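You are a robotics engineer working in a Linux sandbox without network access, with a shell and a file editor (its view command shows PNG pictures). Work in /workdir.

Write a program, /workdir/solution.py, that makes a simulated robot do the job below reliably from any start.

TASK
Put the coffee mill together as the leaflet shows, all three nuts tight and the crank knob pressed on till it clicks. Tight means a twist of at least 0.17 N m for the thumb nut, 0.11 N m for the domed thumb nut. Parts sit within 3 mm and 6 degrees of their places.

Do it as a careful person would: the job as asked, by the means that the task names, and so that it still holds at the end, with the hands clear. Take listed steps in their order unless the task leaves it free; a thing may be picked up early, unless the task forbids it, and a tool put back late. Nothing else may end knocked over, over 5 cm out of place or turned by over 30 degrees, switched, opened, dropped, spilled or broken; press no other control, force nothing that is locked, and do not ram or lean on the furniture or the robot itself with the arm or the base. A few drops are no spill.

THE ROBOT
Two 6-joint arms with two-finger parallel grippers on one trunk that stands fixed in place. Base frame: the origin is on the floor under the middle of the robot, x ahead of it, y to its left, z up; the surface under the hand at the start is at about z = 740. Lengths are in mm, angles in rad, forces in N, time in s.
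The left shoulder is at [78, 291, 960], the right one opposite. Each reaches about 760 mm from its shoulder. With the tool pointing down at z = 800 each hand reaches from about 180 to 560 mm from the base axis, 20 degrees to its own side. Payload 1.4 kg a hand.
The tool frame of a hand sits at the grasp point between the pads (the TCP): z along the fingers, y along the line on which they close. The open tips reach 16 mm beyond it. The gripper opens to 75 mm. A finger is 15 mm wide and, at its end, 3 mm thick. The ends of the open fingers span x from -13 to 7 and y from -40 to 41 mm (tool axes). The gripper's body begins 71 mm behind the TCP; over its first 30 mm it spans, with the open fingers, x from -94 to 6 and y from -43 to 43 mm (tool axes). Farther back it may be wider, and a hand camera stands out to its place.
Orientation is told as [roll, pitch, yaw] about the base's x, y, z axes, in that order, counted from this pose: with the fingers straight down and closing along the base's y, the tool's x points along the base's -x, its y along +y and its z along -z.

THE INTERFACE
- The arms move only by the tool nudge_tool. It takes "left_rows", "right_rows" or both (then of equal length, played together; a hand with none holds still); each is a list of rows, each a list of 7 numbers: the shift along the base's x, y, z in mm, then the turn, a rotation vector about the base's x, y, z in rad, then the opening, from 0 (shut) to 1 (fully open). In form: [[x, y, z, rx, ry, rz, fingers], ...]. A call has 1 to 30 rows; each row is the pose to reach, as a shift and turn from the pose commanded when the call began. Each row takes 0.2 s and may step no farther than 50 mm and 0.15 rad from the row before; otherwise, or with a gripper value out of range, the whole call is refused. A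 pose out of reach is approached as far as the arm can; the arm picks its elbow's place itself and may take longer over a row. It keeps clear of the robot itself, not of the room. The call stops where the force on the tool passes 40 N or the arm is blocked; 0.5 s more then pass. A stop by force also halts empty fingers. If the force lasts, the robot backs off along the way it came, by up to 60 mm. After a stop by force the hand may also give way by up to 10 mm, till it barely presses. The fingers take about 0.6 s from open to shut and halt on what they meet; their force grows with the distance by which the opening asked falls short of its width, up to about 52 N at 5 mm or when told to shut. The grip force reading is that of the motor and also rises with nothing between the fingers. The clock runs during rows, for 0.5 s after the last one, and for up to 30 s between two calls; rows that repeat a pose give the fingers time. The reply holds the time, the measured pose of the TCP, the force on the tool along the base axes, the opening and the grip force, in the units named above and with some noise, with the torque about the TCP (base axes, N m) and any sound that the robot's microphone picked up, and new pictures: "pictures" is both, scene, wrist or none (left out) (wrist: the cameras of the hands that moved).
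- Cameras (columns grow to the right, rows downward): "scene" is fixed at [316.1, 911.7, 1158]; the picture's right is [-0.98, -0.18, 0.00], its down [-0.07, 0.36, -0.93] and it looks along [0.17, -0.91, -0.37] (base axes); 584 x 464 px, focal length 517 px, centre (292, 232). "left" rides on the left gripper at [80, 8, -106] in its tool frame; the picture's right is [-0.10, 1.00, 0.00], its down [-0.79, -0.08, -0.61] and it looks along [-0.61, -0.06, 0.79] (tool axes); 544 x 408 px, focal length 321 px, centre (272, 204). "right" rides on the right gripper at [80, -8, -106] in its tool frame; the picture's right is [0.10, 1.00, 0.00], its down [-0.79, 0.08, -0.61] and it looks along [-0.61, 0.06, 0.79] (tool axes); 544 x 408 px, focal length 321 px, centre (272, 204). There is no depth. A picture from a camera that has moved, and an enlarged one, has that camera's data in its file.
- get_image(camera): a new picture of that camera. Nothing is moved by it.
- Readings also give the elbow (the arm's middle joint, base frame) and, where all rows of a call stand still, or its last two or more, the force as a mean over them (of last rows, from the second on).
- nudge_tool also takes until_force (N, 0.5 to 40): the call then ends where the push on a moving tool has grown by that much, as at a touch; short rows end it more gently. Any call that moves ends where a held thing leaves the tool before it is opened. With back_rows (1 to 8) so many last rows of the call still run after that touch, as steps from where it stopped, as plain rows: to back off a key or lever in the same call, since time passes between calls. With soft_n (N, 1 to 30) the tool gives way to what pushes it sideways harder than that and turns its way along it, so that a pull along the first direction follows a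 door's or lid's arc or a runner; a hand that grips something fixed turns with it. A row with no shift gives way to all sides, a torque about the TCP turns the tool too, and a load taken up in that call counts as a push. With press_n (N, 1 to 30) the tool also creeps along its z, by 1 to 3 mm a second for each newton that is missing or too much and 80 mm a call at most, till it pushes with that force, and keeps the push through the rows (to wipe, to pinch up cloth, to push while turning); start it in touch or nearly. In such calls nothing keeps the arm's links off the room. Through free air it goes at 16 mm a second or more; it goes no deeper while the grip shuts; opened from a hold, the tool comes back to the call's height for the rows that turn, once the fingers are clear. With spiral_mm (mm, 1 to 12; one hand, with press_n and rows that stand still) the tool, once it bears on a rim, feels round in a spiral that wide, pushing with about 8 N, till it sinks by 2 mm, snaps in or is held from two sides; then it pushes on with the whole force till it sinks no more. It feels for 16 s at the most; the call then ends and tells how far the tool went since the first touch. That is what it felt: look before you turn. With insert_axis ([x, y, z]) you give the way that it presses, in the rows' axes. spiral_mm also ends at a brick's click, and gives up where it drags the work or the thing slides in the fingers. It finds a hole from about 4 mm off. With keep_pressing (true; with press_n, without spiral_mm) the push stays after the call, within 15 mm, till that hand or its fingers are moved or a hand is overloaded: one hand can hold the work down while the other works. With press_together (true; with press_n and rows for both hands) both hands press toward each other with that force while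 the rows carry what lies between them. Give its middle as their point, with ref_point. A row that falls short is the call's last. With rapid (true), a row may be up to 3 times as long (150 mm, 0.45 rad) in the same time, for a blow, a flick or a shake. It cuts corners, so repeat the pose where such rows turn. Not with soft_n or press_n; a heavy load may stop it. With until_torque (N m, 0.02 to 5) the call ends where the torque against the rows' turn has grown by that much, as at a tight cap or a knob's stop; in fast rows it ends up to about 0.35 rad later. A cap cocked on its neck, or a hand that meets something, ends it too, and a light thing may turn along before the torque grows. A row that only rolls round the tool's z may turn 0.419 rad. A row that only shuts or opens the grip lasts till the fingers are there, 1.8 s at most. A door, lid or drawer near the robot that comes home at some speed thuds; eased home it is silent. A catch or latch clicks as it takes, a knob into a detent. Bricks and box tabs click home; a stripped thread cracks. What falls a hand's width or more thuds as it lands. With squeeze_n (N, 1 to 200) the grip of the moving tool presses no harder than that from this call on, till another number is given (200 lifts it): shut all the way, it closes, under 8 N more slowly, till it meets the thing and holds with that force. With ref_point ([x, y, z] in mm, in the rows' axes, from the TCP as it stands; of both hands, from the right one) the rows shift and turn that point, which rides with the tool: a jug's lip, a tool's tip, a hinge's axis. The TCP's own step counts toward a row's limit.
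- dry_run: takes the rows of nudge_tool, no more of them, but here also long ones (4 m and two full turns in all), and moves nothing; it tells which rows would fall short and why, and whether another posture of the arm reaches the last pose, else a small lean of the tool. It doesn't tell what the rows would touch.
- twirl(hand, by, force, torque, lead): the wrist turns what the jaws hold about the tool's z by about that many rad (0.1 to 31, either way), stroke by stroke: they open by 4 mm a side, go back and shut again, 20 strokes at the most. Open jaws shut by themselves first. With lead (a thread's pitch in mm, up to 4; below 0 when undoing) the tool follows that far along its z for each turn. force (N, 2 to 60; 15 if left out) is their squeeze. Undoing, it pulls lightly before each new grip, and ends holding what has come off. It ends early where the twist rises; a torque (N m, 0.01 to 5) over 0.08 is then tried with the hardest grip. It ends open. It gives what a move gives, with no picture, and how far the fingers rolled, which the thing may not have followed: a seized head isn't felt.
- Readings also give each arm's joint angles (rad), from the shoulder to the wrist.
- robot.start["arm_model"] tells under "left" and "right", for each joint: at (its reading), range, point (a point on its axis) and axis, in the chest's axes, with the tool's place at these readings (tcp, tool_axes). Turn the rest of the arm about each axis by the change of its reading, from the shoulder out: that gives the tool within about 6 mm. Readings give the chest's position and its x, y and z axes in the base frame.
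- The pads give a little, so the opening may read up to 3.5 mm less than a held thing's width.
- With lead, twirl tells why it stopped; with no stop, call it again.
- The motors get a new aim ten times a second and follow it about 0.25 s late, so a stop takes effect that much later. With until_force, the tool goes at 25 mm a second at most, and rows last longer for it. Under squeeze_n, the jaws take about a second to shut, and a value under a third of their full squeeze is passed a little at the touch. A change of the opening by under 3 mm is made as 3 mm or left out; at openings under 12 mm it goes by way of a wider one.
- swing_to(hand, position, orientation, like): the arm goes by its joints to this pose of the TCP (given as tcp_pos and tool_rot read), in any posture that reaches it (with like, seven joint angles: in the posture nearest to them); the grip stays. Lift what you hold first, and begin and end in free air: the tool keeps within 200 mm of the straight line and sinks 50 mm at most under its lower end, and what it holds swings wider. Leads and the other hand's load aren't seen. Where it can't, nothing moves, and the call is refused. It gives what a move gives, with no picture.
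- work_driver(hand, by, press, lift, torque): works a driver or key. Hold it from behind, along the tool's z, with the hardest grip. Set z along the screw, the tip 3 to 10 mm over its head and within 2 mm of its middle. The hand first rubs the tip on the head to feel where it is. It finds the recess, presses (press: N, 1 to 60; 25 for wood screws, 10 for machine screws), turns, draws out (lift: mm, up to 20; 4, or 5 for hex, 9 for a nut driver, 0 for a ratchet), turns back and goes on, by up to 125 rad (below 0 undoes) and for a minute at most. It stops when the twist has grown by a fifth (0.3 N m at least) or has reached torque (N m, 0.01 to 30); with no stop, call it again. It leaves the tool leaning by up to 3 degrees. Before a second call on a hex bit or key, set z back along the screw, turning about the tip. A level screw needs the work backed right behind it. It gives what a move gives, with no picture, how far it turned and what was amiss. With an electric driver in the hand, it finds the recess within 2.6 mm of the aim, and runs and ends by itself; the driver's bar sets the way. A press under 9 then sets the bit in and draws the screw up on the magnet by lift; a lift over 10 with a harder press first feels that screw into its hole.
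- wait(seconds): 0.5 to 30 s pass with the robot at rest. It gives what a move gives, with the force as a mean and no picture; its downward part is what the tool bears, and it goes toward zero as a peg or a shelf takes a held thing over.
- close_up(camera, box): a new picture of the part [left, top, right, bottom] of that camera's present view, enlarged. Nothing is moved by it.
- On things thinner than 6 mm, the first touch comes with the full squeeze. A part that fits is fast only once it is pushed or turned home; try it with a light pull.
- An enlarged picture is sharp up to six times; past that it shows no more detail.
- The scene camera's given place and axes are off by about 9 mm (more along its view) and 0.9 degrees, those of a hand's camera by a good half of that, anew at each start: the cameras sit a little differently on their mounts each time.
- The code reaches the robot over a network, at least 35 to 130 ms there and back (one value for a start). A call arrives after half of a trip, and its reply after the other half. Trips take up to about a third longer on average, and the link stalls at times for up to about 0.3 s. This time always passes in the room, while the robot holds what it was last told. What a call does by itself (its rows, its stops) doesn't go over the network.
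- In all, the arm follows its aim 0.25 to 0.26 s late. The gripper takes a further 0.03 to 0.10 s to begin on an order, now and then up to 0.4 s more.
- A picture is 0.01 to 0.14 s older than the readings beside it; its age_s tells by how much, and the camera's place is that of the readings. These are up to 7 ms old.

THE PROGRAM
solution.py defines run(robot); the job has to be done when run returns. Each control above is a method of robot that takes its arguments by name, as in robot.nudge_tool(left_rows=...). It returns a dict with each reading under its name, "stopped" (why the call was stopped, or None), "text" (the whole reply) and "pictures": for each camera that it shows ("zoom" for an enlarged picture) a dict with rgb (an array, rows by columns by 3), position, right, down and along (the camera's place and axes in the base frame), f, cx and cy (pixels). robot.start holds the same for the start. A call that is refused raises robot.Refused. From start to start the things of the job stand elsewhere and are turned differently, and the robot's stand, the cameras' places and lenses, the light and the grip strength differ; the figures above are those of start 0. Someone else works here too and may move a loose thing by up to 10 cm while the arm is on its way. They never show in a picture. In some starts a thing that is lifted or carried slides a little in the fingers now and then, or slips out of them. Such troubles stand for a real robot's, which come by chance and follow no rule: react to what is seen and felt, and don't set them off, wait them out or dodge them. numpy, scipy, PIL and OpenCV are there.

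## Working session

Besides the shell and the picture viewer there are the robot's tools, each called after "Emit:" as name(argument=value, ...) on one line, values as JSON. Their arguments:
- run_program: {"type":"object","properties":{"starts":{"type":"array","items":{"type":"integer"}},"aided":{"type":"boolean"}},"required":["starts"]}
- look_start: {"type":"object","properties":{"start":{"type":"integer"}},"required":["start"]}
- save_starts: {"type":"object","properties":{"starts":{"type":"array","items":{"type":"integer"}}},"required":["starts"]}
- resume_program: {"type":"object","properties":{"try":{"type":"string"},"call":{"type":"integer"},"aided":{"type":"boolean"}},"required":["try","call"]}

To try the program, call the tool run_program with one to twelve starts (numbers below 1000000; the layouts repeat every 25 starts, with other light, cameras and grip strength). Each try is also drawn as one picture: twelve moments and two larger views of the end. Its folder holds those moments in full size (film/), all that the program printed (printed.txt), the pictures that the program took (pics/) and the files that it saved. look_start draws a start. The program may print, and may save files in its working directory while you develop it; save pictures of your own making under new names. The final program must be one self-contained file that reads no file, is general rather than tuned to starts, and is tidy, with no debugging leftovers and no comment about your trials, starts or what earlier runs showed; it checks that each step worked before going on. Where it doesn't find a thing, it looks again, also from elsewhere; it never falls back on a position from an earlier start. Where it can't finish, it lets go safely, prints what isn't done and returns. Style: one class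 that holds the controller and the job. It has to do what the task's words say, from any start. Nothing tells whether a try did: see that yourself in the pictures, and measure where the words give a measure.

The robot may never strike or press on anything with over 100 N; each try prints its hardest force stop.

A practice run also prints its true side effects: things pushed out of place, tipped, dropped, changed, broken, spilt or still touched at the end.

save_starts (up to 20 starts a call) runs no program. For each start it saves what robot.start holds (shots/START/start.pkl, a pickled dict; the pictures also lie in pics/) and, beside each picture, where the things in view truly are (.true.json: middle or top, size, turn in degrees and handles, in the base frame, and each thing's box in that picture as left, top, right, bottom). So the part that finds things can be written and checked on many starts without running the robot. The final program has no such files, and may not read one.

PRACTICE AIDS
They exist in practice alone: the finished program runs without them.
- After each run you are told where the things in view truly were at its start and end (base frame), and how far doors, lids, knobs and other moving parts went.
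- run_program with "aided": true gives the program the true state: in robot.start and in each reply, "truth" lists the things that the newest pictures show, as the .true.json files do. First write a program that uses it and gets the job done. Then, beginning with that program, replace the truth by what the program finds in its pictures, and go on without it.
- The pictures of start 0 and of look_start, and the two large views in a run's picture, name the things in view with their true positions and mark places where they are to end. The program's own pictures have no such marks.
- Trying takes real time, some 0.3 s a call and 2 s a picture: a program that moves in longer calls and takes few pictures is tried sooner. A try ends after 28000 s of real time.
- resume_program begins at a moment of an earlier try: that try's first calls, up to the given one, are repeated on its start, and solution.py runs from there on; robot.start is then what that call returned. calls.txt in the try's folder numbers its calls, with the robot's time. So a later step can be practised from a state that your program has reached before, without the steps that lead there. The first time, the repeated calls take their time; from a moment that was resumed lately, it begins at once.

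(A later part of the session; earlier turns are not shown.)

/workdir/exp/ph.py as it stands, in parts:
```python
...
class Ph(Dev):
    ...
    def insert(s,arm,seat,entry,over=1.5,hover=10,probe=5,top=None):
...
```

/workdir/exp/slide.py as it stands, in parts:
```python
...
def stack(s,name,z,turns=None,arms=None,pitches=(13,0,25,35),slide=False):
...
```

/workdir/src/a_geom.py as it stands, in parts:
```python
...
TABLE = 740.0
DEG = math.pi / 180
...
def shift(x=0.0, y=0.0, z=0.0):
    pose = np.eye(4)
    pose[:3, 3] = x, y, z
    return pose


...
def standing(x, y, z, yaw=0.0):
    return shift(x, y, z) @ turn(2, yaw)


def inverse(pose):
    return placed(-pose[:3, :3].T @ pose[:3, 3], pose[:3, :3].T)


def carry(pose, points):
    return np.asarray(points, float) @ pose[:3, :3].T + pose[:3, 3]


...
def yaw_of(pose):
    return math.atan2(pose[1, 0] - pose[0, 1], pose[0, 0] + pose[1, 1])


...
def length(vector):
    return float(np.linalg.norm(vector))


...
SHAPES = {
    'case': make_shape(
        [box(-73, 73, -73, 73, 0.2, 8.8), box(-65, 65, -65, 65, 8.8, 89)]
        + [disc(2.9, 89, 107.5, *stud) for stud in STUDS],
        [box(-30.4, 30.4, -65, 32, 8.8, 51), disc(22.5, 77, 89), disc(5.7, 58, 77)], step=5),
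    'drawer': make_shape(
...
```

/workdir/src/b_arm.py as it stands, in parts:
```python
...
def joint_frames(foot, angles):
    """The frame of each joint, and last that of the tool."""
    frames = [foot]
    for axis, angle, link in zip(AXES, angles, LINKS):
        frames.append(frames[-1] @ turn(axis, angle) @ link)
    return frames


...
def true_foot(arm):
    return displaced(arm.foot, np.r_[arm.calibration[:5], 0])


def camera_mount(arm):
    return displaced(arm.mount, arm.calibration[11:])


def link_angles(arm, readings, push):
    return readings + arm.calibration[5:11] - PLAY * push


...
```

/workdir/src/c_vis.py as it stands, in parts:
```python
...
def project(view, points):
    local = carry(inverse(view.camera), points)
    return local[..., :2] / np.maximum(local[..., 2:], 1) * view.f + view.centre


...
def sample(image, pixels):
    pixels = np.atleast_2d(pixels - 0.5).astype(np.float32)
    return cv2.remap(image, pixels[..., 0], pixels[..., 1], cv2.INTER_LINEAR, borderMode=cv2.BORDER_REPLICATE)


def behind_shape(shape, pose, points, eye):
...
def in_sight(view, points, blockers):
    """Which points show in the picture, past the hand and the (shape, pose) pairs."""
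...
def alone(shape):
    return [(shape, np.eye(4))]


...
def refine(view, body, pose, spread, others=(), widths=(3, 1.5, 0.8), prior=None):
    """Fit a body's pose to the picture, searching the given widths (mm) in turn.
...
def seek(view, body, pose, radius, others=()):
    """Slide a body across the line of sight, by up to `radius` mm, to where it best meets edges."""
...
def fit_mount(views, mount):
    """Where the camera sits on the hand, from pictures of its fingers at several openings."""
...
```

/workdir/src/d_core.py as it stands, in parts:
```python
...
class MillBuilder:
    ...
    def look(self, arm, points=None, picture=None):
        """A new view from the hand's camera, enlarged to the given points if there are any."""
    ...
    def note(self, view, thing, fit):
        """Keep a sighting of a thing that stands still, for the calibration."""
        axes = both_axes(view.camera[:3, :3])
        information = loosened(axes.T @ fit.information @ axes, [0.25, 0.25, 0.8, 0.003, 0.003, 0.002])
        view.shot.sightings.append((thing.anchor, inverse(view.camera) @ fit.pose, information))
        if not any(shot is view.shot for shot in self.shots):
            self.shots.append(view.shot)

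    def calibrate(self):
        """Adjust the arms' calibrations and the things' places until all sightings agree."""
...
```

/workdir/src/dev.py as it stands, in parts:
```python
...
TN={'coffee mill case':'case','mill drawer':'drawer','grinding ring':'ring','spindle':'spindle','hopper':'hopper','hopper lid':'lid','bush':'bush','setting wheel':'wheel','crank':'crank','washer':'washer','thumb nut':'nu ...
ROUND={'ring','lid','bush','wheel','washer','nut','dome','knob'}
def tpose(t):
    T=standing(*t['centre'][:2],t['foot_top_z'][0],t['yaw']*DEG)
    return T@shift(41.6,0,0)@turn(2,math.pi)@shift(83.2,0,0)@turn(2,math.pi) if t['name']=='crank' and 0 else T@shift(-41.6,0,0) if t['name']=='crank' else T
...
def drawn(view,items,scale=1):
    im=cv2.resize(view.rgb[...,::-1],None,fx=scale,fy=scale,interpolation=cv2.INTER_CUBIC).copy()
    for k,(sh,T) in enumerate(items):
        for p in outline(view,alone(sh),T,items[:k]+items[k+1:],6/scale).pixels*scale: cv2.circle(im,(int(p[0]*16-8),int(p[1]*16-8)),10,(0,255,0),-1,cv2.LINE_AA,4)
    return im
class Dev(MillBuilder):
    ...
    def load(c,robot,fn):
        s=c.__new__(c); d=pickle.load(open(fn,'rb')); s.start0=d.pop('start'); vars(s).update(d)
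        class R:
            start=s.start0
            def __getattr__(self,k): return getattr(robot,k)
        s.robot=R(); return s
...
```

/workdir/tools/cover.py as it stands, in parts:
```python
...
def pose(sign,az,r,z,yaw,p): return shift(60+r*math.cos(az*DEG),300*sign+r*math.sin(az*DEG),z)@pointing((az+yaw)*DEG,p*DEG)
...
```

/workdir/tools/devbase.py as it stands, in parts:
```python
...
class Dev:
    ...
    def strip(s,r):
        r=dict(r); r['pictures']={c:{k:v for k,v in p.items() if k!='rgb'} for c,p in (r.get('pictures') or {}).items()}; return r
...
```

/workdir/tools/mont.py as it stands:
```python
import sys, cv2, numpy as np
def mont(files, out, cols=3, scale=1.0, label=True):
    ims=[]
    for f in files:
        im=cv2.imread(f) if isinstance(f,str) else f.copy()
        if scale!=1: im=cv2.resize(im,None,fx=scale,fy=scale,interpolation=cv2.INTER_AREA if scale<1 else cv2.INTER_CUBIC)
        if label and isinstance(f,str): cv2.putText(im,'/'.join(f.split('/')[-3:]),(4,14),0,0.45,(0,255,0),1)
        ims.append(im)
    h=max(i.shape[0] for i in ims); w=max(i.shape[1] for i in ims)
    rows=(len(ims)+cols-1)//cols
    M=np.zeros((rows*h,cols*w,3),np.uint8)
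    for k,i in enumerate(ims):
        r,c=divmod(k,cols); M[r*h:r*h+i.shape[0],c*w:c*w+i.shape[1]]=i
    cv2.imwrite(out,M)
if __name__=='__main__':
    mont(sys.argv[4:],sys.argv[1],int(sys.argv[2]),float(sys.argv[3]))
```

Emit:
run_program(starts=[100,101,102,103,104,105,106,107,108,109,110,111], aided=true)

```text
start 100: the program ran to its end; ended at 57 s after 13 calls; force stops 0; side effects: none; picture: runs/038_start100/film.png
truly, at the start (base frame, mm): coffee mill case middle [565.0, 148.0, 794.0], turned -173.0 degrees; mill drawer middle [289.0, 30.0, 763.0], turned 0.0 degrees; grinding ring middle [458.0, 10.0, 752.0], turned 143.0 degrees; spindle middle [569.0, -70.0, 813.0], turned -82.0 degrees; hopper middle [544.0, 337.0, 760.0], turned 159.0 degrees; hopper lid middle [353.0, 297.0, 751.0], turned 176.0 degrees; bush middle [440.0, 155.0, 745.0], turned -73.0 degrees; setting wheel middle [389.0, 178.0, 744.0], turned 92.0 degrees; crank middle [350.0, 409.0, 750.0], turned 85.0 degrees; washer middle [518.0, -77.0, 774.0], turned -82.0 degrees; thumb nut middle [378.0, -7.0, 752.0], turned 32.0 degrees; thumb nut middle [690.0, -98.0, 752.0], turned -8.0 degrees; domed thumb nut middle [369.0, -67.0, 751.0], turned -6.0 degrees; crank knob middle [301.0, -71.0, 757.0], turned 166.0 degrees; bamboo peg middle [365.0, -155.0, 790.0], turned -90.0 degrees; bamboo peg middle [365.0, -199.0, 790.0], turned -90.0 degrees
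truly, at the end (base frame, mm): coffee mill case middle [565.0, 148.0, 794.0], turned -173.0 degrees; mill drawer middle [289.0, 30.0, 763.0], turned 0.0 degrees; grinding ring middle [458.0, 10.0, 752.0], turned 143.0 degrees; spindle middle [569.0, -70.0, 813.0], turned -82.0 degrees; hopper middle [544.0, 337.0, 760.0], turned 159.0 degrees; hopper lid middle [353.0, 297.0, 751.0], turned 176.0 degrees; bush middle [440.0, 155.0, 745.0], turned -73.0 degrees; setting wheel middle [389.0, 178.0, 744.0], turned 92.0 degrees; crank middle [350.0, 409.0, 750.0], turned 85.0 degrees; washer middle [518.0, -77.0, 774.0], turned -82.0 degrees; thumb nut middle [378.0, -7.0, 752.0], turned 32.0 degrees; thumb nut middle [690.0, -98.0, 752.0], turned -8.0 degrees; domed thumb nut middle [369.0, -67.0, 751.0], turned -6.0 degrees; crank knob middle [301.0, -71.0, 757.0], turned 166.0 degrees; bamboo peg middle [365.0, -155.0, 790.0], turned -90.0 degrees; bamboo peg middle [365.0, -199.0, 790.0], turned -90.0 degrees
t 57.0

start 101: the program ran to its end; ended at 56 s after 14 calls; force stops 0; side effects: none; picture: runs/038_start101/film.png
truly, at the start (base frame, mm): coffee mill case middle [531.0, 86.0, 794.0], turned 81.0 degrees; mill drawer middle [371.0, 74.0, 763.0], turned 1.0 degrees; grinding ring middle [437.0, -56.0, 752.0], turned 104.0 degrees; spindle middle [680.0, -116.0, 813.0], turned -100.0 degrees; hopper middle [608.0, 293.0, 760.0], turned -166.0 degrees; hopper lid middle [441.0, 258.0, 751.0], turned 89.0 degrees; bush middle [531.0, -187.0, 745.0], turned 178.0 degrees; setting wheel middle [456.0, -169.0, 744.0], turned 76.0 degrees; crank middle [360.0, 231.0, 750.0], turned 101.0 degrees; washer middle [629.0, -107.0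, 774.0], turned -100.0 degrees; thumb nut middle [349.0, -121.0, 752.0], turned 128.0 degrees; thumb nut middle [674.0, 27.0, 752.0], turned 58.0 degrees; domed thumb nut middle [413.0, 185.0, 751.0], turned 0.0 degrees; crank knob middle [541.0, -49.0, 757.0], turned 37.0 degrees; bamboo rail middle [365.0, -505.0, 751.0], turned -90.0 degrees; bamboo rail middle [423.0, -505.0, 751.0], turned -90.0 degrees
truly, at the end (base frame, mm): coffee mill case middle [531.0, 86.0, 794.0], turned 81.0 degrees; mill drawer middle [371.0, 74.0, 763.0], turned 1.0 degrees; grinding ring middle [437.0, -56.0, 752.0], turned 104.0 degrees; spindle middle [680.0, -116.0, 813.0], turned -100.0 degrees; hopper middle [608.0, 293.0, 760.0], turned -166.0 degrees; hopper lid middle [441.0, 258.0, 751.0], turned 89.0 degrees; bush middle [531.0, -187.0, 745.0], turned 178.0 degrees; setting wheel middle [456.0, -169.0, 744.0], turned 76.0 degrees; crank middle [360.0, 231.0, 750.0], turned 101.0 degrees; washer middle [629.0, -107.0, 774.0], turned -100.0 degrees; thumb nut middle [349.0, -121.0, 752.0], turned 128.0 degrees; thumb nut middle [674.0, 27.0, 752.0], turned 58.0 degrees; domed thumb nut middle [413.0, 185.0, 751.0], turned 0.0 degrees; crank knob middle [541.0, -49.0, 757.0], turned 37.0 degrees; bamboo peg middle [415.0, -255.0, 790.0], turned -90.0 degrees; bamboo peg middle [457.0, -255.0, 790.0], turned -90.0 degrees
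t 55.6

start 102: the program ran to its end; ended at 58 s after 14 calls; force stops 0; side effects: none; picture: runs/038_start102/film.png
truly, at the start (base frame, mm): coffee mill case middle [456.0, 35.0, 794.0], turned -8.0 degrees; mill drawer middle [317.0, 74.0, 763.0], turned 5.0 degrees; grinding ring middle [307.0, -54.0, 752.0], turned -30.0 degrees; spindle middle [541.0, -113.0, 813.0], turned -94.0 degrees; hopper middle [510.0, 316.0, 760.0], turned -123.0 degrees; hopper lid middle [358.0, 220.0, 751.0], turned -2.0 degrees; bush middle [633.0, -200.0, 745.0], turned 1.0 degrees; setting wheel middle [581.0, 22.0, 744.0], turned -69.0 degrees; crank middle [238.0, 225.0, 750.0], turned -81.0 degrees; washer middle [490.0, -110.0, 774.0], turned -94.0 degrees; thumb nut middle [371.0, -96.0, 752.0], turned 5.0 degrees; thumb nut middle [569.0, -45.0, 752.0], turned 47.0 degrees; domed thumb nut middle [235.0, 59.0, 751.0], turned -152.0 degrees; crank knob middle [427.0, -107.0, 757.0], turned -125.0 degrees; bamboo peg middle [315.0, -255.0, 790.0], turned -90.0 degrees; bamboo peg middle [357.0, -255.0, 790.0], turned -90.0 degrees
truly, at the end (base frame, mm): coffee mill case middle [456.0, 35.0, 794.0], turned -8.0 degrees; mill drawer middle [317.0, 74.0, 763.0], turned 5.0 degrees; grinding ring middle [307.0, -54.0, 752.0], turned -30.0 degrees; spindle middle [541.0, -113.0, 813.0], turned -94.0 degrees; hopper middle [510.0, 316.0, 760.0], turned -123.0 degrees; hopper lid middle [358.0, 220.0, 751.0], turned -2.0 degrees; bush middle [633.0, -200.0, 745.0], turned 1.0 degrees; setting wheel middle [581.0, 22.0, 744.0], turned -69.0 degrees; crank middle [238.0, 225.0, 750.0], turned -81.0 degrees; washer middle [490.0, -110.0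, 774.0], turned -94.0 degrees; thumb nut middle [371.0, -96.0, 752.0], turned 5.0 degrees; thumb nut middle [569.0, -45.0, 752.0], turned 47.0 degrees; domed thumb nut middle [235.0, 59.0, 751.0], turned -152.0 degrees; crank knob middle [427.0, -107.0, 757.0], turned -125.0 degrees; bamboo peg middle [315.0, -255.0, 790.0], turned -90.0 degrees; bamboo peg middle [357.0, -255.0, 790.0], turned -90.0 degrees
t 58.1

start 103: the program ran to its end; ended at 56 s after 14 calls; force stops 0; side effects: none; picture: runs/038_start103/film.png
truly, at the start (base frame, mm): coffee mill case middle [530.0, 188.0, 794.0], turned 26.0 degrees; mill drawer middle [338.0, 198.0, 763.0], turned -102.0 degrees; grinding ring middle [610.0, 7.0, 752.0], turned 34.0 degrees; spindle middle [516.0, -33.0, 813.0], turned -114.0 degrees; hopper middle [514.0, 369.0, 760.0], turned 2.0 degrees; hopper lid middle [388.0, 354.0, 751.0], turned -91.0 degrees; bush middle [263.0, 396.0, 745.0], turned 161.0 degrees; setting wheel middle [319.0, 101.0, 744.0], turned 164.0 degrees; crank middle [306.0, 323.0, 750.0], turned -95.0 degrees; washer middle [468.0, -11.0, 774.0], turned -114.0 degrees; thumb nut middle [301.0, -136.0, 752.0], turned -146.0 degrees; thumb nut middle [714.0, -86.0, 752.0], turned 36.0 degrees; domed thumb nut middle [397.0, 18.0, 751.0], turned -33.0 degrees; crank knob middle [300.0, 0.0, 757.0], turned 52.0 degrees; bamboo rail middle [315.0, -405.0, 751.0], turned -90.0 degrees; bamboo rail middle [373.0, -405.0, 751.0], turned -90.0 degrees
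truly, at the end (base frame, mm): coffee mill case middle [530.0, 188.0, 794.0], turned 26.0 degrees; mill drawer middle [338.0, 198.0, 763.0], turned -102.0 degrees; grinding ring middle [610.0, 7.0, 752.0], turned 34.0 degrees; spindle middle [516.0, -33.0, 813.0], turned -114.0 degrees; hopper middle [514.0, 369.0, 760.0], turned 2.0 degrees; hopper lid middle [388.0, 354.0, 751.0], turned -91.0 degrees; bush middle [263.0, 396.0, 745.0], turned 161.0 degrees; setting wheel middle [319.0, 101.0, 744.0], turned 164.0 degrees; crank middle [306.0, 323.0, 750.0], turned -95.0 degrees; washer middle [468.0, -11.0, 774.0], turned -114.0 degrees; thumb nut middle [301.0, -136.0, 752.0], turned -146.0 degrees; thumb nut middle [714.0, -86.0, 752.0], turned 36.0 degrees; domed thumb nut middle [397.0, 18.0, 751.0], turned -33.0 degrees; crank knob middle [300.0, 0.0, 757.0], turned 52.0 degrees; bamboo peg middle [365.0, -155.0, 790.0], turned -90.0 degrees; bamboo peg middle [407.0, -155.0, 790.0], turned -90.0 degrees
t 55.5

start 104: the program ran to its end; ended at 58 s after 14 calls; force stops 0; side effects: none; picture: runs/038_start104/film.png
truly, at the start (base frame, mm): coffee mill case middle [455.0, 105.0, 794.0], turned 155.0 degrees; mill drawer middle [233.0, 53.0, 763.0], turned 173.0 degrees; grinding ring middle [213.0, -110.0, 752.0], turned -44.0 degrees; spindle middle [362.0, -66.0, 813.0], turned -64.0 degrees; hopper middle [463.0, 317.0, 760.0], turned 109.0 degrees; hopper lid middle [317.0, 279.0, 751.0], turned -84.0 degrees; setting wheel middle [285.0, 182.0, 744.0], turned -36.0 degrees; washer middle [315.0, -89.0, 774.0], turned -64.0 degrees; thumb nut middle [520.0, -61.0, 752.0], turned 19.0 degrees; thumb nut middle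 [307.0, 122.0, 752.0], turned 123.0 degrees; domed thumb nut middle [574.0, -193.0, 751.0], turned -174.0 degrees; crank knob middle [438.0, -44.0, 757.0], turned 147.0 degrees; spindle block middle [339.0, -77.0, 756.0], turned -64.0 degrees; bamboo peg middle [265.0, -255.0, 790.0], turned -90.0 degrees; bamboo peg middle [307.0, -255.0, 790.0], turned -90.0 degrees; bamboo peg middle [349.0, -255.0, 790.0], turned -90.0 degrees
truly, at the end (base frame, mm): coffee mill case middle [455.0, 105.0, 794.0], turned 155.0 degrees; mill drawer middle [233.0, 53.0, 763.0], turned 173.0 degrees; grinding ring middle [213.0, -110.0, 752.0], turned -44.0 degrees; spindle middle [362.0, -66.0, 813.0], turned -64.0 degrees; hopper middle [463.0, 317.0, 760.0], turned 109.0 degrees; hopper lid middle [317.0, 279.0, 751.0], turned -84.0 degrees; bush middle [211.0, 193.0, 745.0], turned 29.0 degrees; setting wheel middle [285.0, 182.0, 744.0], turned -36.0 degrees; crank middle [201.0, 299.0, 750.0], turned -131.0 degrees; washer middle [315.0, -89.0, 774.0], turned -64.0 degrees; thumb nut middle [520.0, -61.0, 752.0], turned 19.0 degrees; thumb nut middle [307.0, 122.0, 752.0], turned 123.0 degrees; domed thumb nut middle [574.0, -193.0, 751.0], turned -174.0 degrees; crank knob middle [438.0, -44.0, 757.0], turned 147.0 degrees; spindle block middle [339.0, -77.0, 756.0], turned -64.0 degrees; bamboo peg middle [307.0, -255.0, 790.0], turned -90.0 degrees
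t 58.1

start 105: the program ran to its end; ended at 56 s after 14 calls; force stops 0; side effects: none; picture: runs/038_start105/film.png
truly, at the start (base frame, mm): coffee mill case middle [576.0, 189.0, 794.0], turned -91.0 degrees; mill drawer middle [408.0, 165.0, 763.0], turned -155.0 degrees; grinding ring middle [365.0, 46.0, 752.0], turned 22.0 degrees; spindle middle [527.0, 42.0, 813.0], turned -87.0 degrees; hopper middle [637.0, 348.0, 760.0], turned -3.0 degrees; hopper lid middle [499.0, 331.0, 751.0], turned -81.0 degrees; bush middle [408.0, 294.0, 745.0], turned -22.0 degrees; setting wheel middle [454.0, -29.0, 744.0], turned -161.0 degrees; crank middle [370.0, 366.0, 750.0], turned -147.0 degrees; washer middle [475.0, 39.0, 774.0], turned -87.0 degrees; thumb nut middle [376.0, -16.0, 752.0], turned -8.0 degrees; thumb nut middle [634.0, -88.0, 752.0], turned 157.0 degrees; domed thumb nut middle [579.0, -41.0, 751.0], turned -151.0 degrees; crank knob middle [353.0, -106.0, 757.0], turned 56.0 degrees; bamboo rail middle [365.0, -405.0, 751.0], turned -90.0 degrees; bamboo rail middle [423.0, -405.0, 751.0], turned -90.0 degrees
truly, at the end (base frame, mm): coffee mill case middle [576.0, 189.0, 794.0], turned -91.0 degrees; mill drawer middle [408.0, 165.0, 763.0], turned -155.0 degrees; grinding ring middle [365.0, 46.0, 752.0], turned 22.0 degrees; spindle middle [527.0, 42.0, 813.0], turned -87.0 degrees; hopper middle [637.0, 348.0, 760.0], turned -3.0 degrees; hopper lid middle [499.0, 331.0, 751.0], turned -81.0 degrees; bush middle [408.0, 294.0, 745.0], turned -22.0 degrees; setting wheel middle [454.0, -29.0, 744.0], turned -161.0 degrees; crank middle [370.0, 366.0, 750.0], turned -147.0 degrees; washer middle [475.0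, 39.0, 774.0], turned -87.0 degrees; thumb nut middle [376.0, -16.0, 752.0], turned -8.0 degrees; thumb nut middle [634.0, -88.0, 752.0], turned 157.0 degrees; domed thumb nut middle [579.0, -41.0, 751.0], turned -151.0 degrees; crank knob middle [353.0, -106.0, 757.0], turned 56.0 degrees; bamboo peg middle [415.0, -155.0, 790.0], turned -90.0 degrees; bamboo peg middle [415.0, -199.0, 790.0], turned -90.0 degrees
t 55.6

start 106: the program ran to its end; ended at 59 s after 14 calls; force stops 0; side effects: none; picture: runs/038_start106/film.png
truly, at the start (base frame, mm): coffee mill case middle [424.0, 47.0, 794.0], turned -99.0 degrees; mill drawer middle [282.0, 70.0, 763.0], turned 1.0 degrees; grinding ring middle [364.0, -98.0, 752.0], turned -122.0 degrees; spindle middle [481.0, -218.0, 813.0], turned -74.0 degrees; hopper middle [499.0, 235.0, 760.0], turned 103.0 degrees; hopper lid middle [350.0, 195.0, 751.0], turned -172.0 degrees; bush middle [280.0, -45.0, 745.0], turned -95.0 degrees; setting wheel middle [549.0, -71.0, 744.0], turned 52.0 degrees; crank middle [255.0, 224.0, 750.0], turned -108.0 degrees; washer middle [431.0, -231.0, 774.0], turned -74.0 degrees; thumb nut middle [251.0, -290.0, 752.0], turned -105.0 degrees; thumb nut middle [452.0, -69.0, 752.0], turned 134.0 degrees; domed thumb nut middle [340.0, -201.0, 751.0], turned 163.0 degrees; crank knob middle [279.0, -188.0, 757.0], turned 19.0 degrees; bamboo peg middle [315.0, -305.0, 790.0], turned -90.0 degrees; bamboo peg middle [357.0, -305.0, 790.0], turned -90.0 degrees
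truly, at the end (base frame, mm): coffee mill case middle [424.0, 47.0, 794.0], turned -99.0 degrees; mill drawer middle [282.0, 70.0, 763.0], turned 1.0 degrees; grinding ring middle [364.0, -98.0, 752.0], turned -122.0 degrees; spindle middle [481.0, -218.0, 813.0], turned -74.0 degrees; hopper middle [499.0, 235.0, 760.0], turned 103.0 degrees; hopper lid middle [350.0, 195.0, 751.0], turned -172.0 degrees; bush middle [280.0, -45.0, 745.0], turned -95.0 degrees; setting wheel middle [549.0, -71.0, 744.0], turned 52.0 degrees; crank middle [255.0, 224.0, 750.0], turned -108.0 degrees; washer middle [431.0, -231.0, 774.0], turned -74.0 degrees; thumb nut middle [251.0, -290.0, 752.0], turned -105.0 degrees; thumb nut middle [452.0, -69.0, 752.0], turned 134.0 degrees; domed thumb nut middle [340.0, -201.0, 751.0], turned 163.0 degrees; crank knob middle [279.0, -188.0, 757.0], turned 19.0 degrees; bamboo peg middle [315.0, -305.0, 790.0], turned -90.0 degrees; bamboo peg middle [357.0, -305.0, 790.0], turned -90.0 degrees
t 58.5

start 107: the program ran to its end; ended at 58 s after 14 calls; force stops 0; side effects: none; picture: runs/038_start107/film.png
truly, at the start (base frame, mm): coffee mill case middle [510.0, 56.0, 794.0], turned -102.0 degrees; mill drawer middle [308.0, 51.0, 763.0], turned 3.0 degrees; grinding ring middle [323.0, -171.0, 752.0], turned 58.0 degrees; spindle middle [535.0, -157.0, 813.0], turned -77.0 degrees; hopper middle [495.0, 234.0, 760.0], turned 92.0 degrees; hopper lid middle [351.0, 254.0, 751.0], turned -144.0 degrees; bush middle [393.0, -46.0, 745.0], turned -121.0 degrees; setting wheel middle [380.0, 7.0, 744.0], turned 180.0 degrees; crank middle [260.0, 264.0, 750.0], turned -86.0 degrees; washer middle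 [484.0, -169.0, 774.0], turned -77.0 degrees; thumb nut middle [258.0, -157.0, 752.0], turned 174.0 degrees; thumb nut middle [479.0, -88.0, 752.0], turned 8.0 degrees; domed thumb nut middle [387.0, 133.0, 751.0], turned -134.0 degrees; crank knob middle [397.0, -112.0, 757.0], turned -3.0 degrees; bamboo peg middle [315.0, -255.0, 790.0], turned -90.0 degrees; bamboo peg middle [357.0, -255.0, 790.0], turned -90.0 degrees
truly, at the end (base frame, mm): coffee mill case middle [510.0, 56.0, 794.0], turned -102.0 degrees; mill drawer middle [308.0, 51.0, 763.0], turned 3.0 degrees; grinding ring middle [323.0, -171.0, 752.0], turned 58.0 degrees; spindle middle [535.0, -157.0, 813.0], turned -77.0 degrees; hopper middle [495.0, 234.0, 760.0], turned 92.0 degrees; hopper lid middle [351.0, 254.0, 751.0], turned -144.0 degrees; bush middle [393.0, -46.0, 745.0], turned -121.0 degrees; setting wheel middle [380.0, 7.0, 744.0], turned 180.0 degrees; crank middle [260.0, 264.0, 750.0], turned -86.0 degrees; washer middle [484.0, -169.0, 774.0], turned -77.0 degrees; thumb nut middle [258.0, -157.0, 752.0], turned 174.0 degrees; thumb nut middle [479.0, -88.0, 752.0], turned 8.0 degrees; domed thumb nut middle [387.0, 133.0, 751.0], turned -134.0 degrees; crank knob middle [397.0, -112.0, 757.0], turned -3.0 degrees; bamboo peg middle [315.0, -255.0, 790.0], turned -90.0 degrees; bamboo peg middle [357.0, -255.0, 790.0], turned -90.0 degrees
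t 58.2

start 108: the program ran to its end; ended at 59 s after 14 calls; force stops 0; side effects: none; picture: runs/038_start108/film.png
truly, at the start (base frame, mm): coffee mill case middle [479.0, 80.0, 794.0], turned -94.0 degrees; mill drawer middle [318.0, 94.0, 763.0], turned -144.0 degrees; grinding ring middle [416.0, -49.0, 752.0], turned -160.0 degrees; spindle middle [610.0, -76.0, 813.0], turned -78.0 degrees; hopper middle [563.0, 370.0, 760.0], turned 52.0 degrees; hopper lid middle [400.0, 300.0, 751.0], turned -177.0 degrees; setting wheel middle [306.0, -74.0, 744.0], turned 10.0 degrees; crank middle [296.0, 301.0, 750.0], turned -101.0 degrees; washer middle [559.0, -86.0, 774.0], turned -78.0 degrees; thumb nut middle [559.0, 193.0, 752.0], turned -34.0 degrees; thumb nut middle [633.0, 14.0, 752.0], turned 1.0 degrees; domed thumb nut middle [515.0, -151.0, 751.0], turned 15.0 degrees; crank knob middle [336.0, 206.0, 757.0], turned 160.0 degrees; bamboo peg middle [365.0, -205.0, 790.0], turned -90.0 degrees; bamboo peg middle [407.0, -205.0, 790.0], turned -90.0 degrees; bamboo peg middle [365.0, -249.0, 790.0], turned -90.0 degrees
truly, at the end (base frame, mm): coffee mill case middle [479.0, 80.0, 794.0], turned -94.0 degrees; mill drawer middle [318.0, 94.0, 763.0], turned -144.0 degrees; grinding ring middle [416.0, -49.0, 752.0], turned -160.0 degrees; spindle middle [610.0, -76.0, 813.0], turned -78.0 degrees; hopper middle [563.0, 370.0, 760.0], turned 52.0 degrees; hopper lid middle [400.0, 300.0, 751.0], turned -177.0 degrees; setting wheel middle [306.0, -74.0, 744.0], turned 10.0 degrees; crank middle [296.0, 301.0, 750.0], turned -101.0 degrees; washer middle [559.0, -86.0, 774.0], turned -78.0 degrees; thumb nut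 middle [559.0, 193.0, 752.0], turned -34.0 degrees; domed thumb nut middle [515.0, -151.0, 751.0], turned 15.0 degrees; crank knob middle [336.0, 206.0, 757.0], turned 160.0 degrees; bamboo peg middle [365.0, -205.0, 790.0], turned -90.0 degrees; bamboo peg middle [407.0, -205.0, 790.0], turned -90.0 degrees; bamboo peg middle [365.0, -249.0, 790.0], turned -90.0 degrees; bamboo peg middle [449.0, -205.0, 790.0], turned -90.0 degrees
t 58.8

start 109: the program ran to its end; ended at 57 s after 14 calls; force stops 0; side effects: none; picture: runs/038_start109/film.png
truly, at the start (base frame, mm): coffee mill case middle [480.0, 124.0, 794.0], turned -91.0 degrees; mill drawer middle [336.0, 137.0, 763.0], turned 3.0 degrees; grinding ring middle [390.0, 2.0, 752.0], turned -173.0 degrees; spindle middle [615.0, -96.0, 813.0], turned -68.0 degrees; hopper middle [579.0, 279.0, 760.0], turned 2.0 degrees; hopper lid middle [366.0, 281.0, 751.0], turned -109.0 degrees; bush middle [321.0, -75.0, 745.0], turned 145.0 degrees; setting wheel middle [395.0, -88.0, 744.0], turned -99.0 degrees; crank middle [461.0, 365.0, 750.0], turned 95.0 degrees; washer middle [567.0, -115.0, 774.0], turned -68.0 degrees; thumb nut middle [484.0, -127.0, 752.0], turned -135.0 degrees; thumb nut middle [620.0, -30.0, 752.0], turned -36.0 degrees; domed thumb nut middle [618.0, 21.0, 751.0], turned -75.0 degrees; crank knob middle [331.0, -144.0, 757.0], turned 97.0 degrees; bamboo peg middle [365.0, -205.0, 790.0], turned -90.0 degrees; bamboo peg middle [365.0, -249.0, 790.0], turned -90.0 degrees
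truly, at the end (base frame, mm): coffee mill case middle [480.0, 124.0, 794.0], turned -91.0 degrees; mill drawer middle [336.0, 137.0, 763.0], turned 3.0 degrees; grinding ring middle [390.0, 2.0, 752.0], turned -173.0 degrees; spindle middle [615.0, -96.0, 813.0], turned -68.0 degrees; hopper middle [579.0, 279.0, 760.0], turned 2.0 degrees; hopper lid middle [366.0, 281.0, 751.0], turned -109.0 degrees; bush middle [321.0, -75.0, 745.0], turned 145.0 degrees; setting wheel middle [395.0, -88.0, 744.0], turned -99.0 degrees; crank middle [461.0, 365.0, 750.0], turned 95.0 degrees; washer middle [567.0, -115.0, 774.0], turned -68.0 degrees; thumb nut middle [484.0, -127.0, 752.0], turned -135.0 degrees; thumb nut middle [620.0, -30.0, 752.0], turned -36.0 degrees; domed thumb nut middle [618.0, 21.0, 751.0], turned -75.0 degrees; crank knob middle [331.0, -144.0, 757.0], turned 97.0 degrees; bamboo peg middle [365.0, -205.0, 790.0], turned -90.0 degrees; bamboo peg middle [407.0, -205.0, 790.0], turned -90.0 degrees
t 57.2

start 110: the program ran to its end; ended at 57 s after 14 calls; force stops 0; side effects: none; picture: runs/038_start110/film.png
truly, at the start (base frame, mm): coffee mill case middle [491.0, 124.0, 794.0], turned -91.0 degrees; mill drawer middle [362.0, 89.0, 763.0], turned 177.0 degrees; grinding ring middle [614.0, 131.0, 752.0], turned 173.0 degrees; spindle middle [487.0, -54.0, 813.0], turned -88.0 degrees; hopper middle [584.0, 277.0, 760.0], turned -88.0 degrees; hopper lid middle [378.0, 323.0, 751.0], turned 6.0 degrees; bush middle [449.0, -116.0, 745.0], turned 105.0 degrees; setting wheel middle [555.0, -86.0, 744.0], turned -132.0 degrees; crank middle [274.0, 318.0, 750.0], turned 75.0 degrees; washer middle [435.0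, -56.0, 774.0], turned -88.0 degrees; thumb nut middle [358.0, -128.0, 752.0], turned 101.0 degrees; thumb nut middle [559.0, -22.0, 752.0], turned 136.0 degrees; domed thumb nut middle [364.0, -74.0, 751.0], turned 25.0 degrees; crank knob middle [293.0, -160.0, 757.0], turned 27.0 degrees; bamboo peg middle [365.0, -205.0, 790.0], turned -90.0 degrees; bamboo peg middle [365.0, -249.0, 790.0], turned -90.0 degrees
truly, at the end (base frame, mm): coffee mill case middle [491.0, 124.0, 794.0], turned -91.0 degrees; mill drawer middle [362.0, 89.0, 763.0], turned 177.0 degrees; grinding ring middle [614.0, 131.0, 752.0], turned 173.0 degrees; spindle middle [487.0, -54.0, 813.0], turned -88.0 degrees; hopper middle [584.0, 277.0, 760.0], turned -88.0 degrees; hopper lid middle [378.0, 323.0, 751.0], turned 6.0 degrees; bush middle [449.0, -116.0, 745.0], turned 105.0 degrees; setting wheel middle [555.0, -86.0, 744.0], turned -132.0 degrees; crank middle [274.0, 318.0, 750.0], turned 75.0 degrees; washer middle [435.0, -56.0, 774.0], turned -88.0 degrees; thumb nut middle [358.0, -128.0, 752.0], turned 101.0 degrees; thumb nut middle [559.0, -22.0, 752.0], turned 136.0 degrees; domed thumb nut middle [364.0, -74.0, 751.0], turned 25.0 degrees; crank knob middle [293.0, -160.0, 757.0], turned 27.0 degrees; bamboo peg middle [365.0, -205.0, 790.0], turned -90.0 degrees; bamboo peg middle [407.0, -205.0, 790.0], turned -90.0 degrees
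t 57.2

start 111: the program ran to its end; ended at 57 s after 14 calls; force stops 0; side effects: none; picture: runs/038_start111/film.png
truly, at the start (base frame, mm): coffee mill case middle [429.0, 78.0, 794.0], turned -91.0 degrees; mill drawer middle [263.0, 79.0, 763.0], turned -1.0 degrees; grinding ring middle [322.0, -50.0, 752.0], turned -121.0 degrees; spindle middle [491.0, -157.0, 813.0], turned -70.0 degrees; hopper middle [521.0, 248.0, 760.0], turned 73.0 degrees; hopper lid middle [364.0, 225.0, 751.0], turned -142.0 degrees; setting wheel middle [371.0, -189.0, 744.0], turned 132.0 degrees; crank middle [253.0, 250.0, 750.0], turned -72.0 degrees; washer middle [443.0, -175.0, 774.0], turned -70.0 degrees; thumb nut middle [524.0, -42.0, 752.0], turned 131.0 degrees; thumb nut middle [256.0, -38.0, 752.0], turned -168.0 degrees; domed thumb nut middle [552.0, 91.0, 751.0], turned 29.0 degrees; crank knob middle [577.0, -96.0, 757.0], turned 59.0 degrees; bamboo peg middle [315.0, -255.0, 790.0], turned -90.0 degrees; bamboo peg middle [357.0, -255.0, 790.0], turned -90.0 degrees; bamboo peg middle [315.0, -299.0, 790.0], turned -90.0 degrees
truly, at the end (base frame, mm): coffee mill case middle [429.0, 78.0, 794.0], turned -91.0 degrees; mill drawer middle [263.0, 79.0, 763.0], turned -1.0 degrees; grinding ring middle [322.0, -50.0, 752.0], turned -121.0 degrees; spindle middle [491.0, -157.0, 813.0], turned -70.0 degrees; hopper middle [521.0, 248.0, 760.0], turned 73.0 degrees; hopper lid middle [364.0, 225.0, 751.0], turned -142.0 degrees; setting wheel middle [371.0, -189.0, 744.0], turned 132.0 degrees; crank middle [253.0, 250.0, 750.0], turned -72.0 degrees; washer middle [443.0, -175.0, 774.0], turned -70.0 degrees; thumb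 nut middle [524.0, -42.0, 752.0], turned 131.0 degrees; thumb nut middle [256.0, -38.0, 752.0], turned -168.0 degrees; domed thumb nut middle [552.0, 91.0, 751.0], turned 29.0 degrees; crank knob middle [577.0, -96.0, 757.0], turned 59.0 degrees; bamboo peg middle [315.0, -255.0, 790.0], turned -90.0 degrees; bamboo peg middle [357.0, -255.0, 790.0], turned -90.0 degrees; bamboo peg middle [399.0, -255.0, 790.0], turned -90.0 degrees
t 57.0
```

```bash
cd /workdir; ls runs/038_start100 runs/038_start100/pics | head -60; grep -h short runs/038_*/printed.txt | head; python3 tools/mont.py viz/m.jpg 4 0.85 runs/038_start100/pics/*_left.png runs/038_start100/pics/*_right.png
```

```text
runs/038_start100:
calls.txt
film
film.png
pics
printed.txt
solution.py
survey.pkl

runs/038_start100/pics:
000_left.json
000_left.png
000_right.json
000_right.png
000_scene.json
000_scene.png
002_left.json
002_left.png
004_left.json
004_left.png
005_left.json
005_left.png
007_left.json
007_left.png
009_left.json
009_left.png
012_right.json
012_right.png
013_right.json
013_right.png
015_right.json
015_right.png
017_right.json
017_right.png
018_right.json
018_right.png
020_right.json
020_right.png
```

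View /workdir/viz/m.jpg

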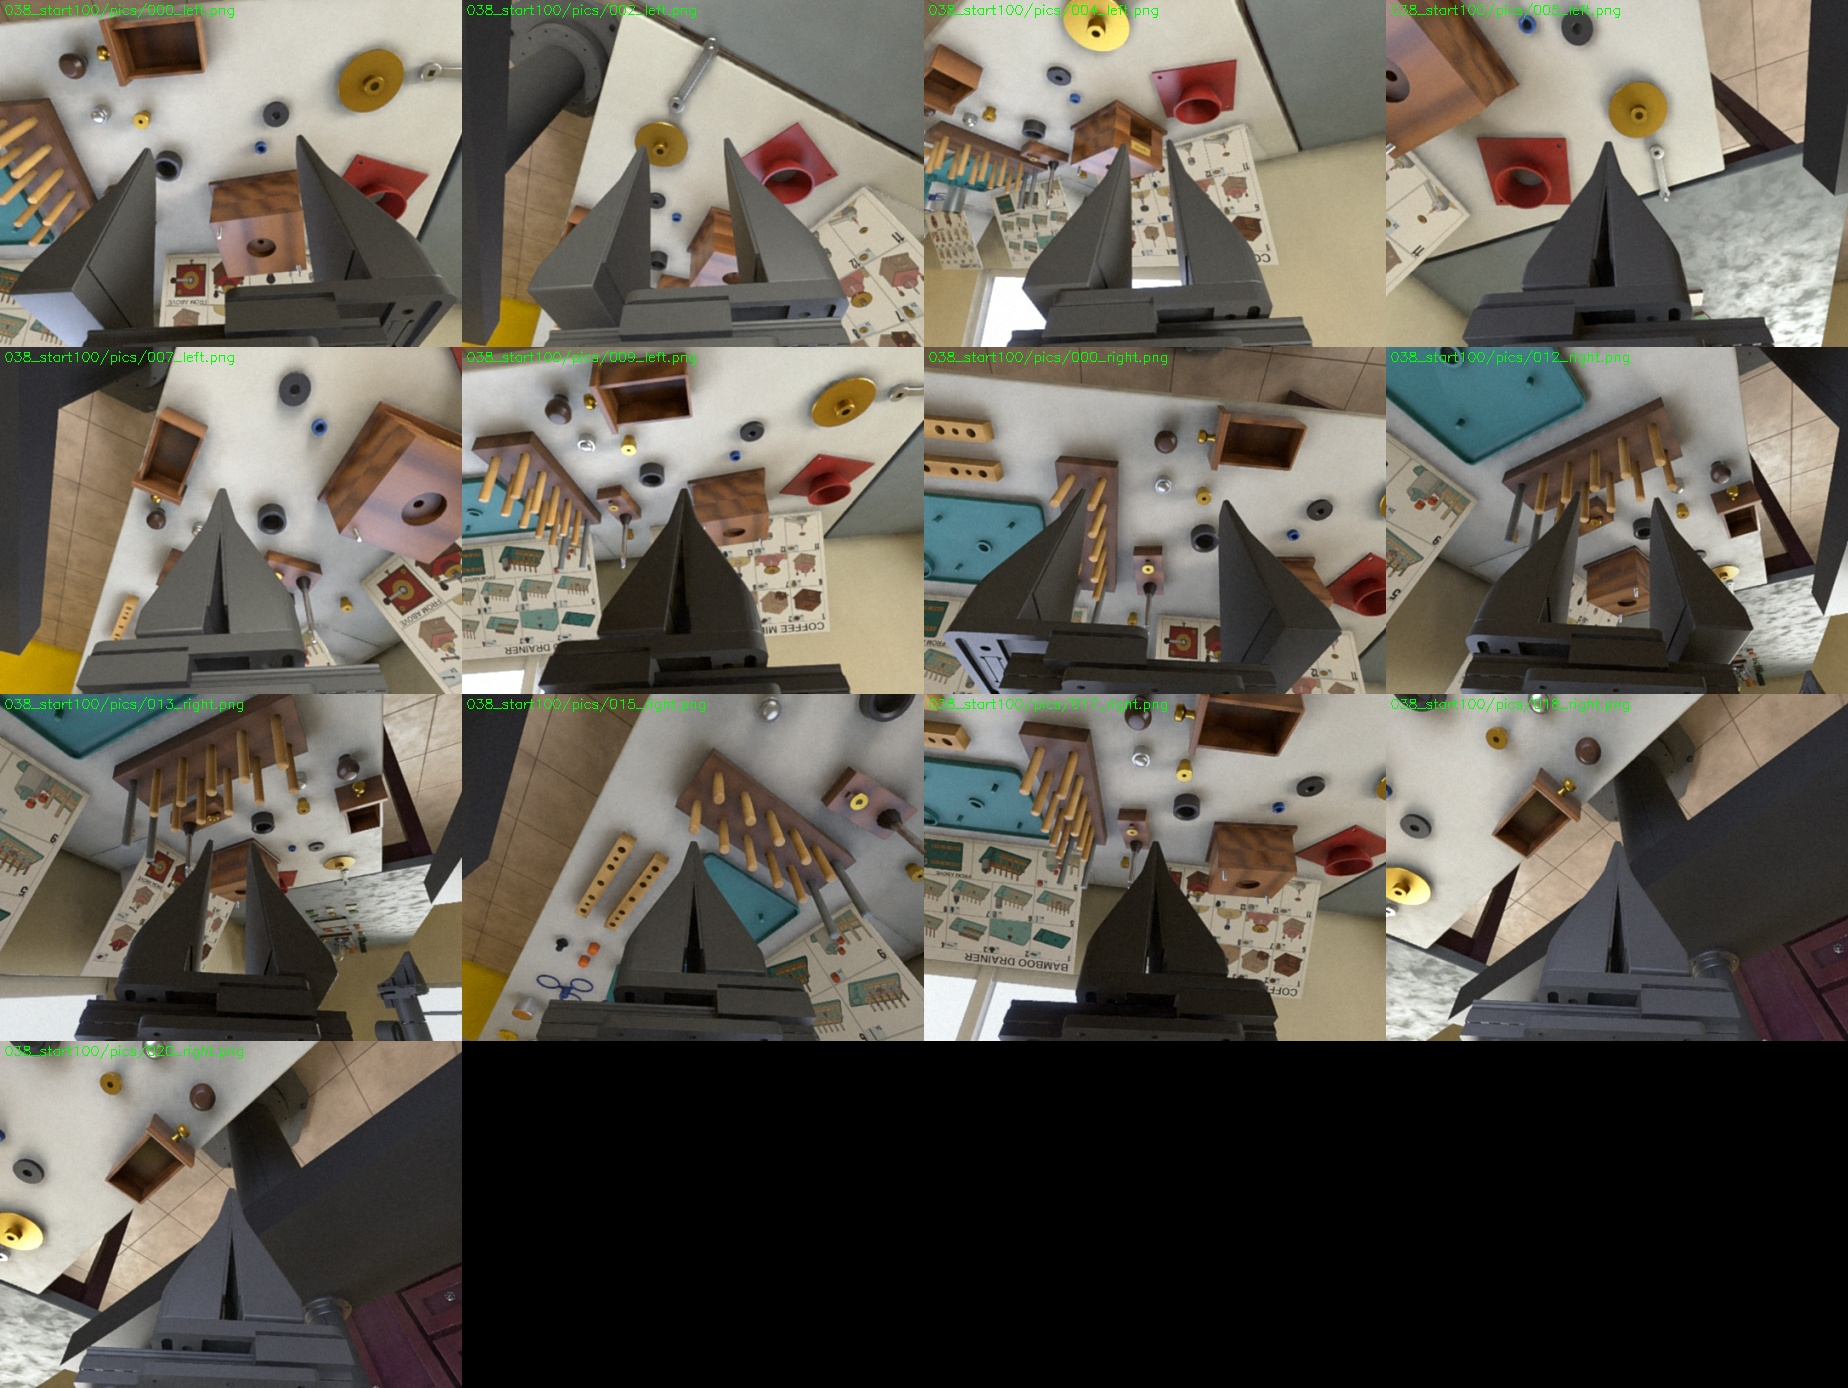

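```bash
cd /workdir && cat > tools/sv.py <<'EOF'
"""offline survey data"""
import sys,glob,pickle,json,time
sys.path.insert(0,'/workdir/tools')
for f in sorted(glob.glob('/workdir/src/[a-z]_*.py'))[:99]: pass
exec(compile(''.join(open(f).read() for f in sorted(glob.glob('/workdir/src/[a-z]_*.py'))+['/workdir/src/dev.py']),'all','exec'))
from mont import mont
TN['spindle block']='block'
def loadsv(n):
    d=pickle.load(open(sorted(glob.glob(f'/workdir/runs/*_start{n}/survey.pkl'))[-1],'rb'))
    for p in list(d['start']['pictures'].values())+[l['pic'] for l in d['log']]: p['rgb']=cv2.imdecode(p['rgb'],1)
    s=Dev(Record(start=d['start'])); views=[]
    for l in d['log']:
        a=s.arms[l['side']=='right']; a.push=l['push']; a.opening=l['opening']; views.append(s.look(a,picture=l['pic']))
    for a in s.arms:
        a.fingers=fit_mount([v for v in views if v.shot.arm is a and v.opening>15],a.mount); a.calibration[11:]=a.fingers.twist
    T={}
    for t in d['truth']:
        k=TN.get(t['name'])
        if k=='nut' and k in T and length(T[k][:2,3]-t['centre'][:2])>8: k='nut2'
        if k and k not in T: T[k]=tpose(t)
    if 'spindle' in T: T['block']=standing(*T['spindle'][:2,3],740,yaw_of(T['spindle']))
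    pegs=[t['centre'] for t in d['truth'] if t['name']=='bamboo peg']
    return s,views,T,pegs
EOF
cat > tools/col.py <<'EOF'
from sv import *
def repose(v):
    sh=v.shot; a=sh.arm; v.tool=joint_frames(true_foot(a),link_angles(a,sh.readings,sh.push)+sh.slop)[-1]; v.camera=v.tool@camera_mount(a)
out={}
for n in map(int,sys.argv[1:]):
    t0=time.time(); s,views,T,pegs=loadsv(n)
    things={k:Record(shape=SHAPES[k.strip('2')],anchor=Record(pose=P,round=k.strip('2') in ROUND)) for k,P in T.items()}
    for it,rad in enumerate((45,10)):
        s.shots=[]
        for v in views:
            v.shot.sightings=[]; repose(v)
            body=[(t.shape,t.anchor.pose) for t in things.values()]
            M=seek(v,body,np.eye(4),rad); c=shift(400,0,740)
            M=refine(v,[(a,inverse(c)@b) for a,b in body],M@c,[20,20,20,.05,.05,.05],(),(12,8,5,3,2) if it==0 else (4,2)).pose@inverse(c)
            for k,t in things.items():
                if k in('spindle','washer','block'): continue
                oth=[(o.shape,M@o.anchor.pose) for o in things.values() if o is not t]
                f=refine(v,alone(t.shape),M@t.anchor.pose,[5,5,3,.02,.02,.05],oth,(3,2))
                if f.support>.6 and f.count>15: s.note(v,t,f)
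            if it==0 and v.shot.sightings: s.calibrate()
        s.calibrate()
    for v in views: repose(v)
    A=np.array([T[k][:2,3] for k in T if k not in('spindle','washer','block')]); B=np.array([things[k].anchor.pose[:2,3] for k in T if k not in('spindle','washer','block')])
    d=(B-A).mean(0); H=(A-A.mean(0)).T@(B-B.mean(0)); th=math.atan2(H[0,1]-H[1,0],H[0,0]+H[1,1]); M=standing(*B.mean(0),0,th)@shift(*-A.mean(0))
    print(n,'offset',d,round(th/DEG,2),'resid',np.abs(carry(M,np.c_[A,0*A[:,0]])[:,:2]-B).max().round(1),[len(v.shot.sightings) for v in views],round(time.time()-t0))
    pickle.dump(dict(M=M,cams=[(v.camera,v.tool) for v in views]),open(f'/workdir/viz/cal{n}.pkl','wb'))
    if n==100: mont([drawn(v,[(SHAPES[k.strip('2')],M@P) for k,P in T.items()]) for v in views],'/workdir/viz/m.jpg',4,.85)
EOF
cd tools && (python3 col.py 100 101 102 103 104 105 > ../viz/a.txt 2>&1 & python3 col.py 106 107 108 109 110 111; wait; cat ../viz/a.txt)
```

```text
106 offset [0.38 0.6 ] -0.41 resid 1.5 [11, 7, 3, 6, 3, 10, 10, 10, 9, 6, 10, 5] 9
107 offset [-3.    4.05] 0.18 resid 1.5 [11, 10, 4, 10, 4, 7, 11, 11, 12, 5, 10, 7] 8
108 offset [-8.98 -0.22] -0.2 resid 9.2 [8, 7, 4, 9, 5, 5, 9, 7, 9, 1, 8, 5] 8
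109 offset [-1.63  4.14] 0.42 resid 1.1 [11, 9, 5, 9, 5, 7, 11, 8, 11, 0, 11, 5] 9
110 offset [  8.69 -10.72] -1.46 resid 15.2 [7, 7, 3, 6, 3, 5, 8, 7, 7, 4, 8, 3] 9
111 offset [ 0.82 -3.71] -0.72 resid 1.0 [7, 8, 5, 8, 4, 8, 9, 11, 12, 0, 8, 6] 9
100 offset [-11.37  -2.37] -0.44 resid 1.8 [10, 8, 7, 9, 6, 5, 11, 8, 11, 1, 9, 6] 8
101 offset [ 3.95 -3.8 ] -0.6 resid 2.2 [10, 7, 4, 10, 5, 7, 11, 9, 11, 6, 11, 3] 8
102 offset [-3.39 -4.98] -0.78 resid 1.5 [9, 10, 4, 7, 3, 8, 8, 9, 10, 5, 9, 6] 8
103 offset [-12.11  -2.37] -0.26 resid 13.9 [8, 0, 5, 9, 5, 6, 10, 8, 10, 0, 8, 6] 8
104 offset [ 1.89 -2.94] -0.06 resid 1.0 [9, 8, 9, 7, 4, 6, 10, 10, 12, 4, 8, 8] 8
105 offset [  5.   -10.82] -1.11 resid 13.9 [9, 1, 4, 8, 6, 5, 8, 4, 7, 1, 7, 4] 8
```

```bash
cd /workdir/tools && cat > col2.py <<'EOF'
from sv import *
def table_colour(v):
    g=np.stack(np.meshgrid(np.arange(220,600,6.),np.arange(-250,420,6.),[TABLE]),-1).reshape(-1,3)
    g=g[in_sight(v,g,[])]; c=sample(v.rgb,project(v,g))[0].astype(float)+4
    l=np.log(c); grey=np.ptp(l,axis=1)<.3; c=c[grey]; c=c[c[:,1]>=np.percentile(c[:,1],40)]
    return np.median(c,0)
D={}; rng=np.random.default_rng(0)
for n in (100,101,102,104,106,107,109,111):
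    s,views,T,pegs=loadsv(n); c=pickle.load(open(f'/workdir/viz/cal{n}.pkl','rb')); tc=[]
    for v,(cam,tool) in zip(views,c['cams']):
        v.camera,v.tool=cam,tool; w=table_colour(v); tc.append(w)
        items=[(SHAPES[k.strip('2')],c['M']@P) for k,P in T.items()]
        def add(k,P,bl):
            P=P[in_sight(v,P,bl)]
            if len(P): D.setdefault(k,[]).append(np.log((sample(v.rgb,project(v,P))[0]+4.)/w)[:40])
        for k,(sh,P) in zip(T,items):
            pts=carry(P,sh.skin[rng.permutation(len(sh.skin))[:400]]); e=cam[:3,3]-pts; e/=np.linalg.norm(e,axis=1)[:,None]
            ok=np.ones(len(pts),bool)
            for d in (cam[:3,0],-cam[:3,0],cam[:3,1],-cam[:3,1]): ok&=behind_shape(sh,P,pts-e*150+d*2,cam[:3,3])|behind_shape(sh,P,pts-e*60+d*2,cam[:3,3])|behind_shape(sh,P,pts-e*10+d*2,cam[:3,3])
            add(k.strip('2'),(pts+e*.6)[ok],items)
        add('table',np.c_[rng.uniform(310,560,200),rng.uniform(-60,290,200),np.full(200,740.)],items)
    print(n,np.round(tc).astype(int)[[0,3,6,9]].tolist())
W=330; tiles=[]
for k,x in D.items():
    x=np.concatenate(x); u,vv,l=x[:,0]-x[:,1],x[:,2]-x[:,1],x[:,1]
    q=lambda a: np.percentile(a,[5,25,50,75,95]).round(2)
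    print(f'{k:8s}',len(x),'r-g',q(u),'b-g',q(vv),'g',q(l))
pickle.dump(D,open('/workdir/viz/cols.pkl','wb'))
EOF
python3 col2.py
```

```text
Traceback (most recent call last):
  File "/workdir/tools/col2.py", line 11, in <module>
    v.camera,v.tool=cam,tool; w=table_colour(v); tc.append(w)
                                ~~~~~~~~~~~~^^^
  File "/workdir/tools/col2.py", line 5, in table_colour
    l=np.log(c); grey=np.ptp(l,axis=1)<.3; c=c[grey]; c=c[c[:,1]>=np.percentile(c[:,1],40)]
                                                                  ~~~~~~~~~~~~~^^^^^^^^^^^
IndexError: index -1 is out of bounds for axis 0 with size 0
```

```bash
cd /workdir/tools && python3 - <<'EOF'
s=open('col2.py').read()
s=s.replace("np.arange(220,600,6.),np.arange(-250,420,6.)","np.arange(160,700,6.),np.arange(-500,500,6.)").replace("c=c[c[:,1]>=np.percentile(c[:,1],40)]","c=c[c[:,1]>=.7*np.percentile(c[:,1],95)]")
open('col2.py','w').write(s)
EOF
python3 col2.py
```

```text
Traceback (most recent call last):
  File "/workdir/tools/col2.py", line 11, in <module>
    v.camera,v.tool=cam,tool; w=table_colour(v); tc.append(w)
                                ~~~~~~~~~~~~^^^
  File "/workdir/tools/col2.py", line 5, in table_colour
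    l=np.log(c); grey=np.ptp(l,axis=1)<.3; c=c[grey]; c=c[c[:,1]>=.7*np.percentile(c[:,1],95)]
                                                                     ~~~~~~~~~~~~~^^^^^^^^^^^
IndexError: index -1 is out of bounds for axis 0 with size 0
```

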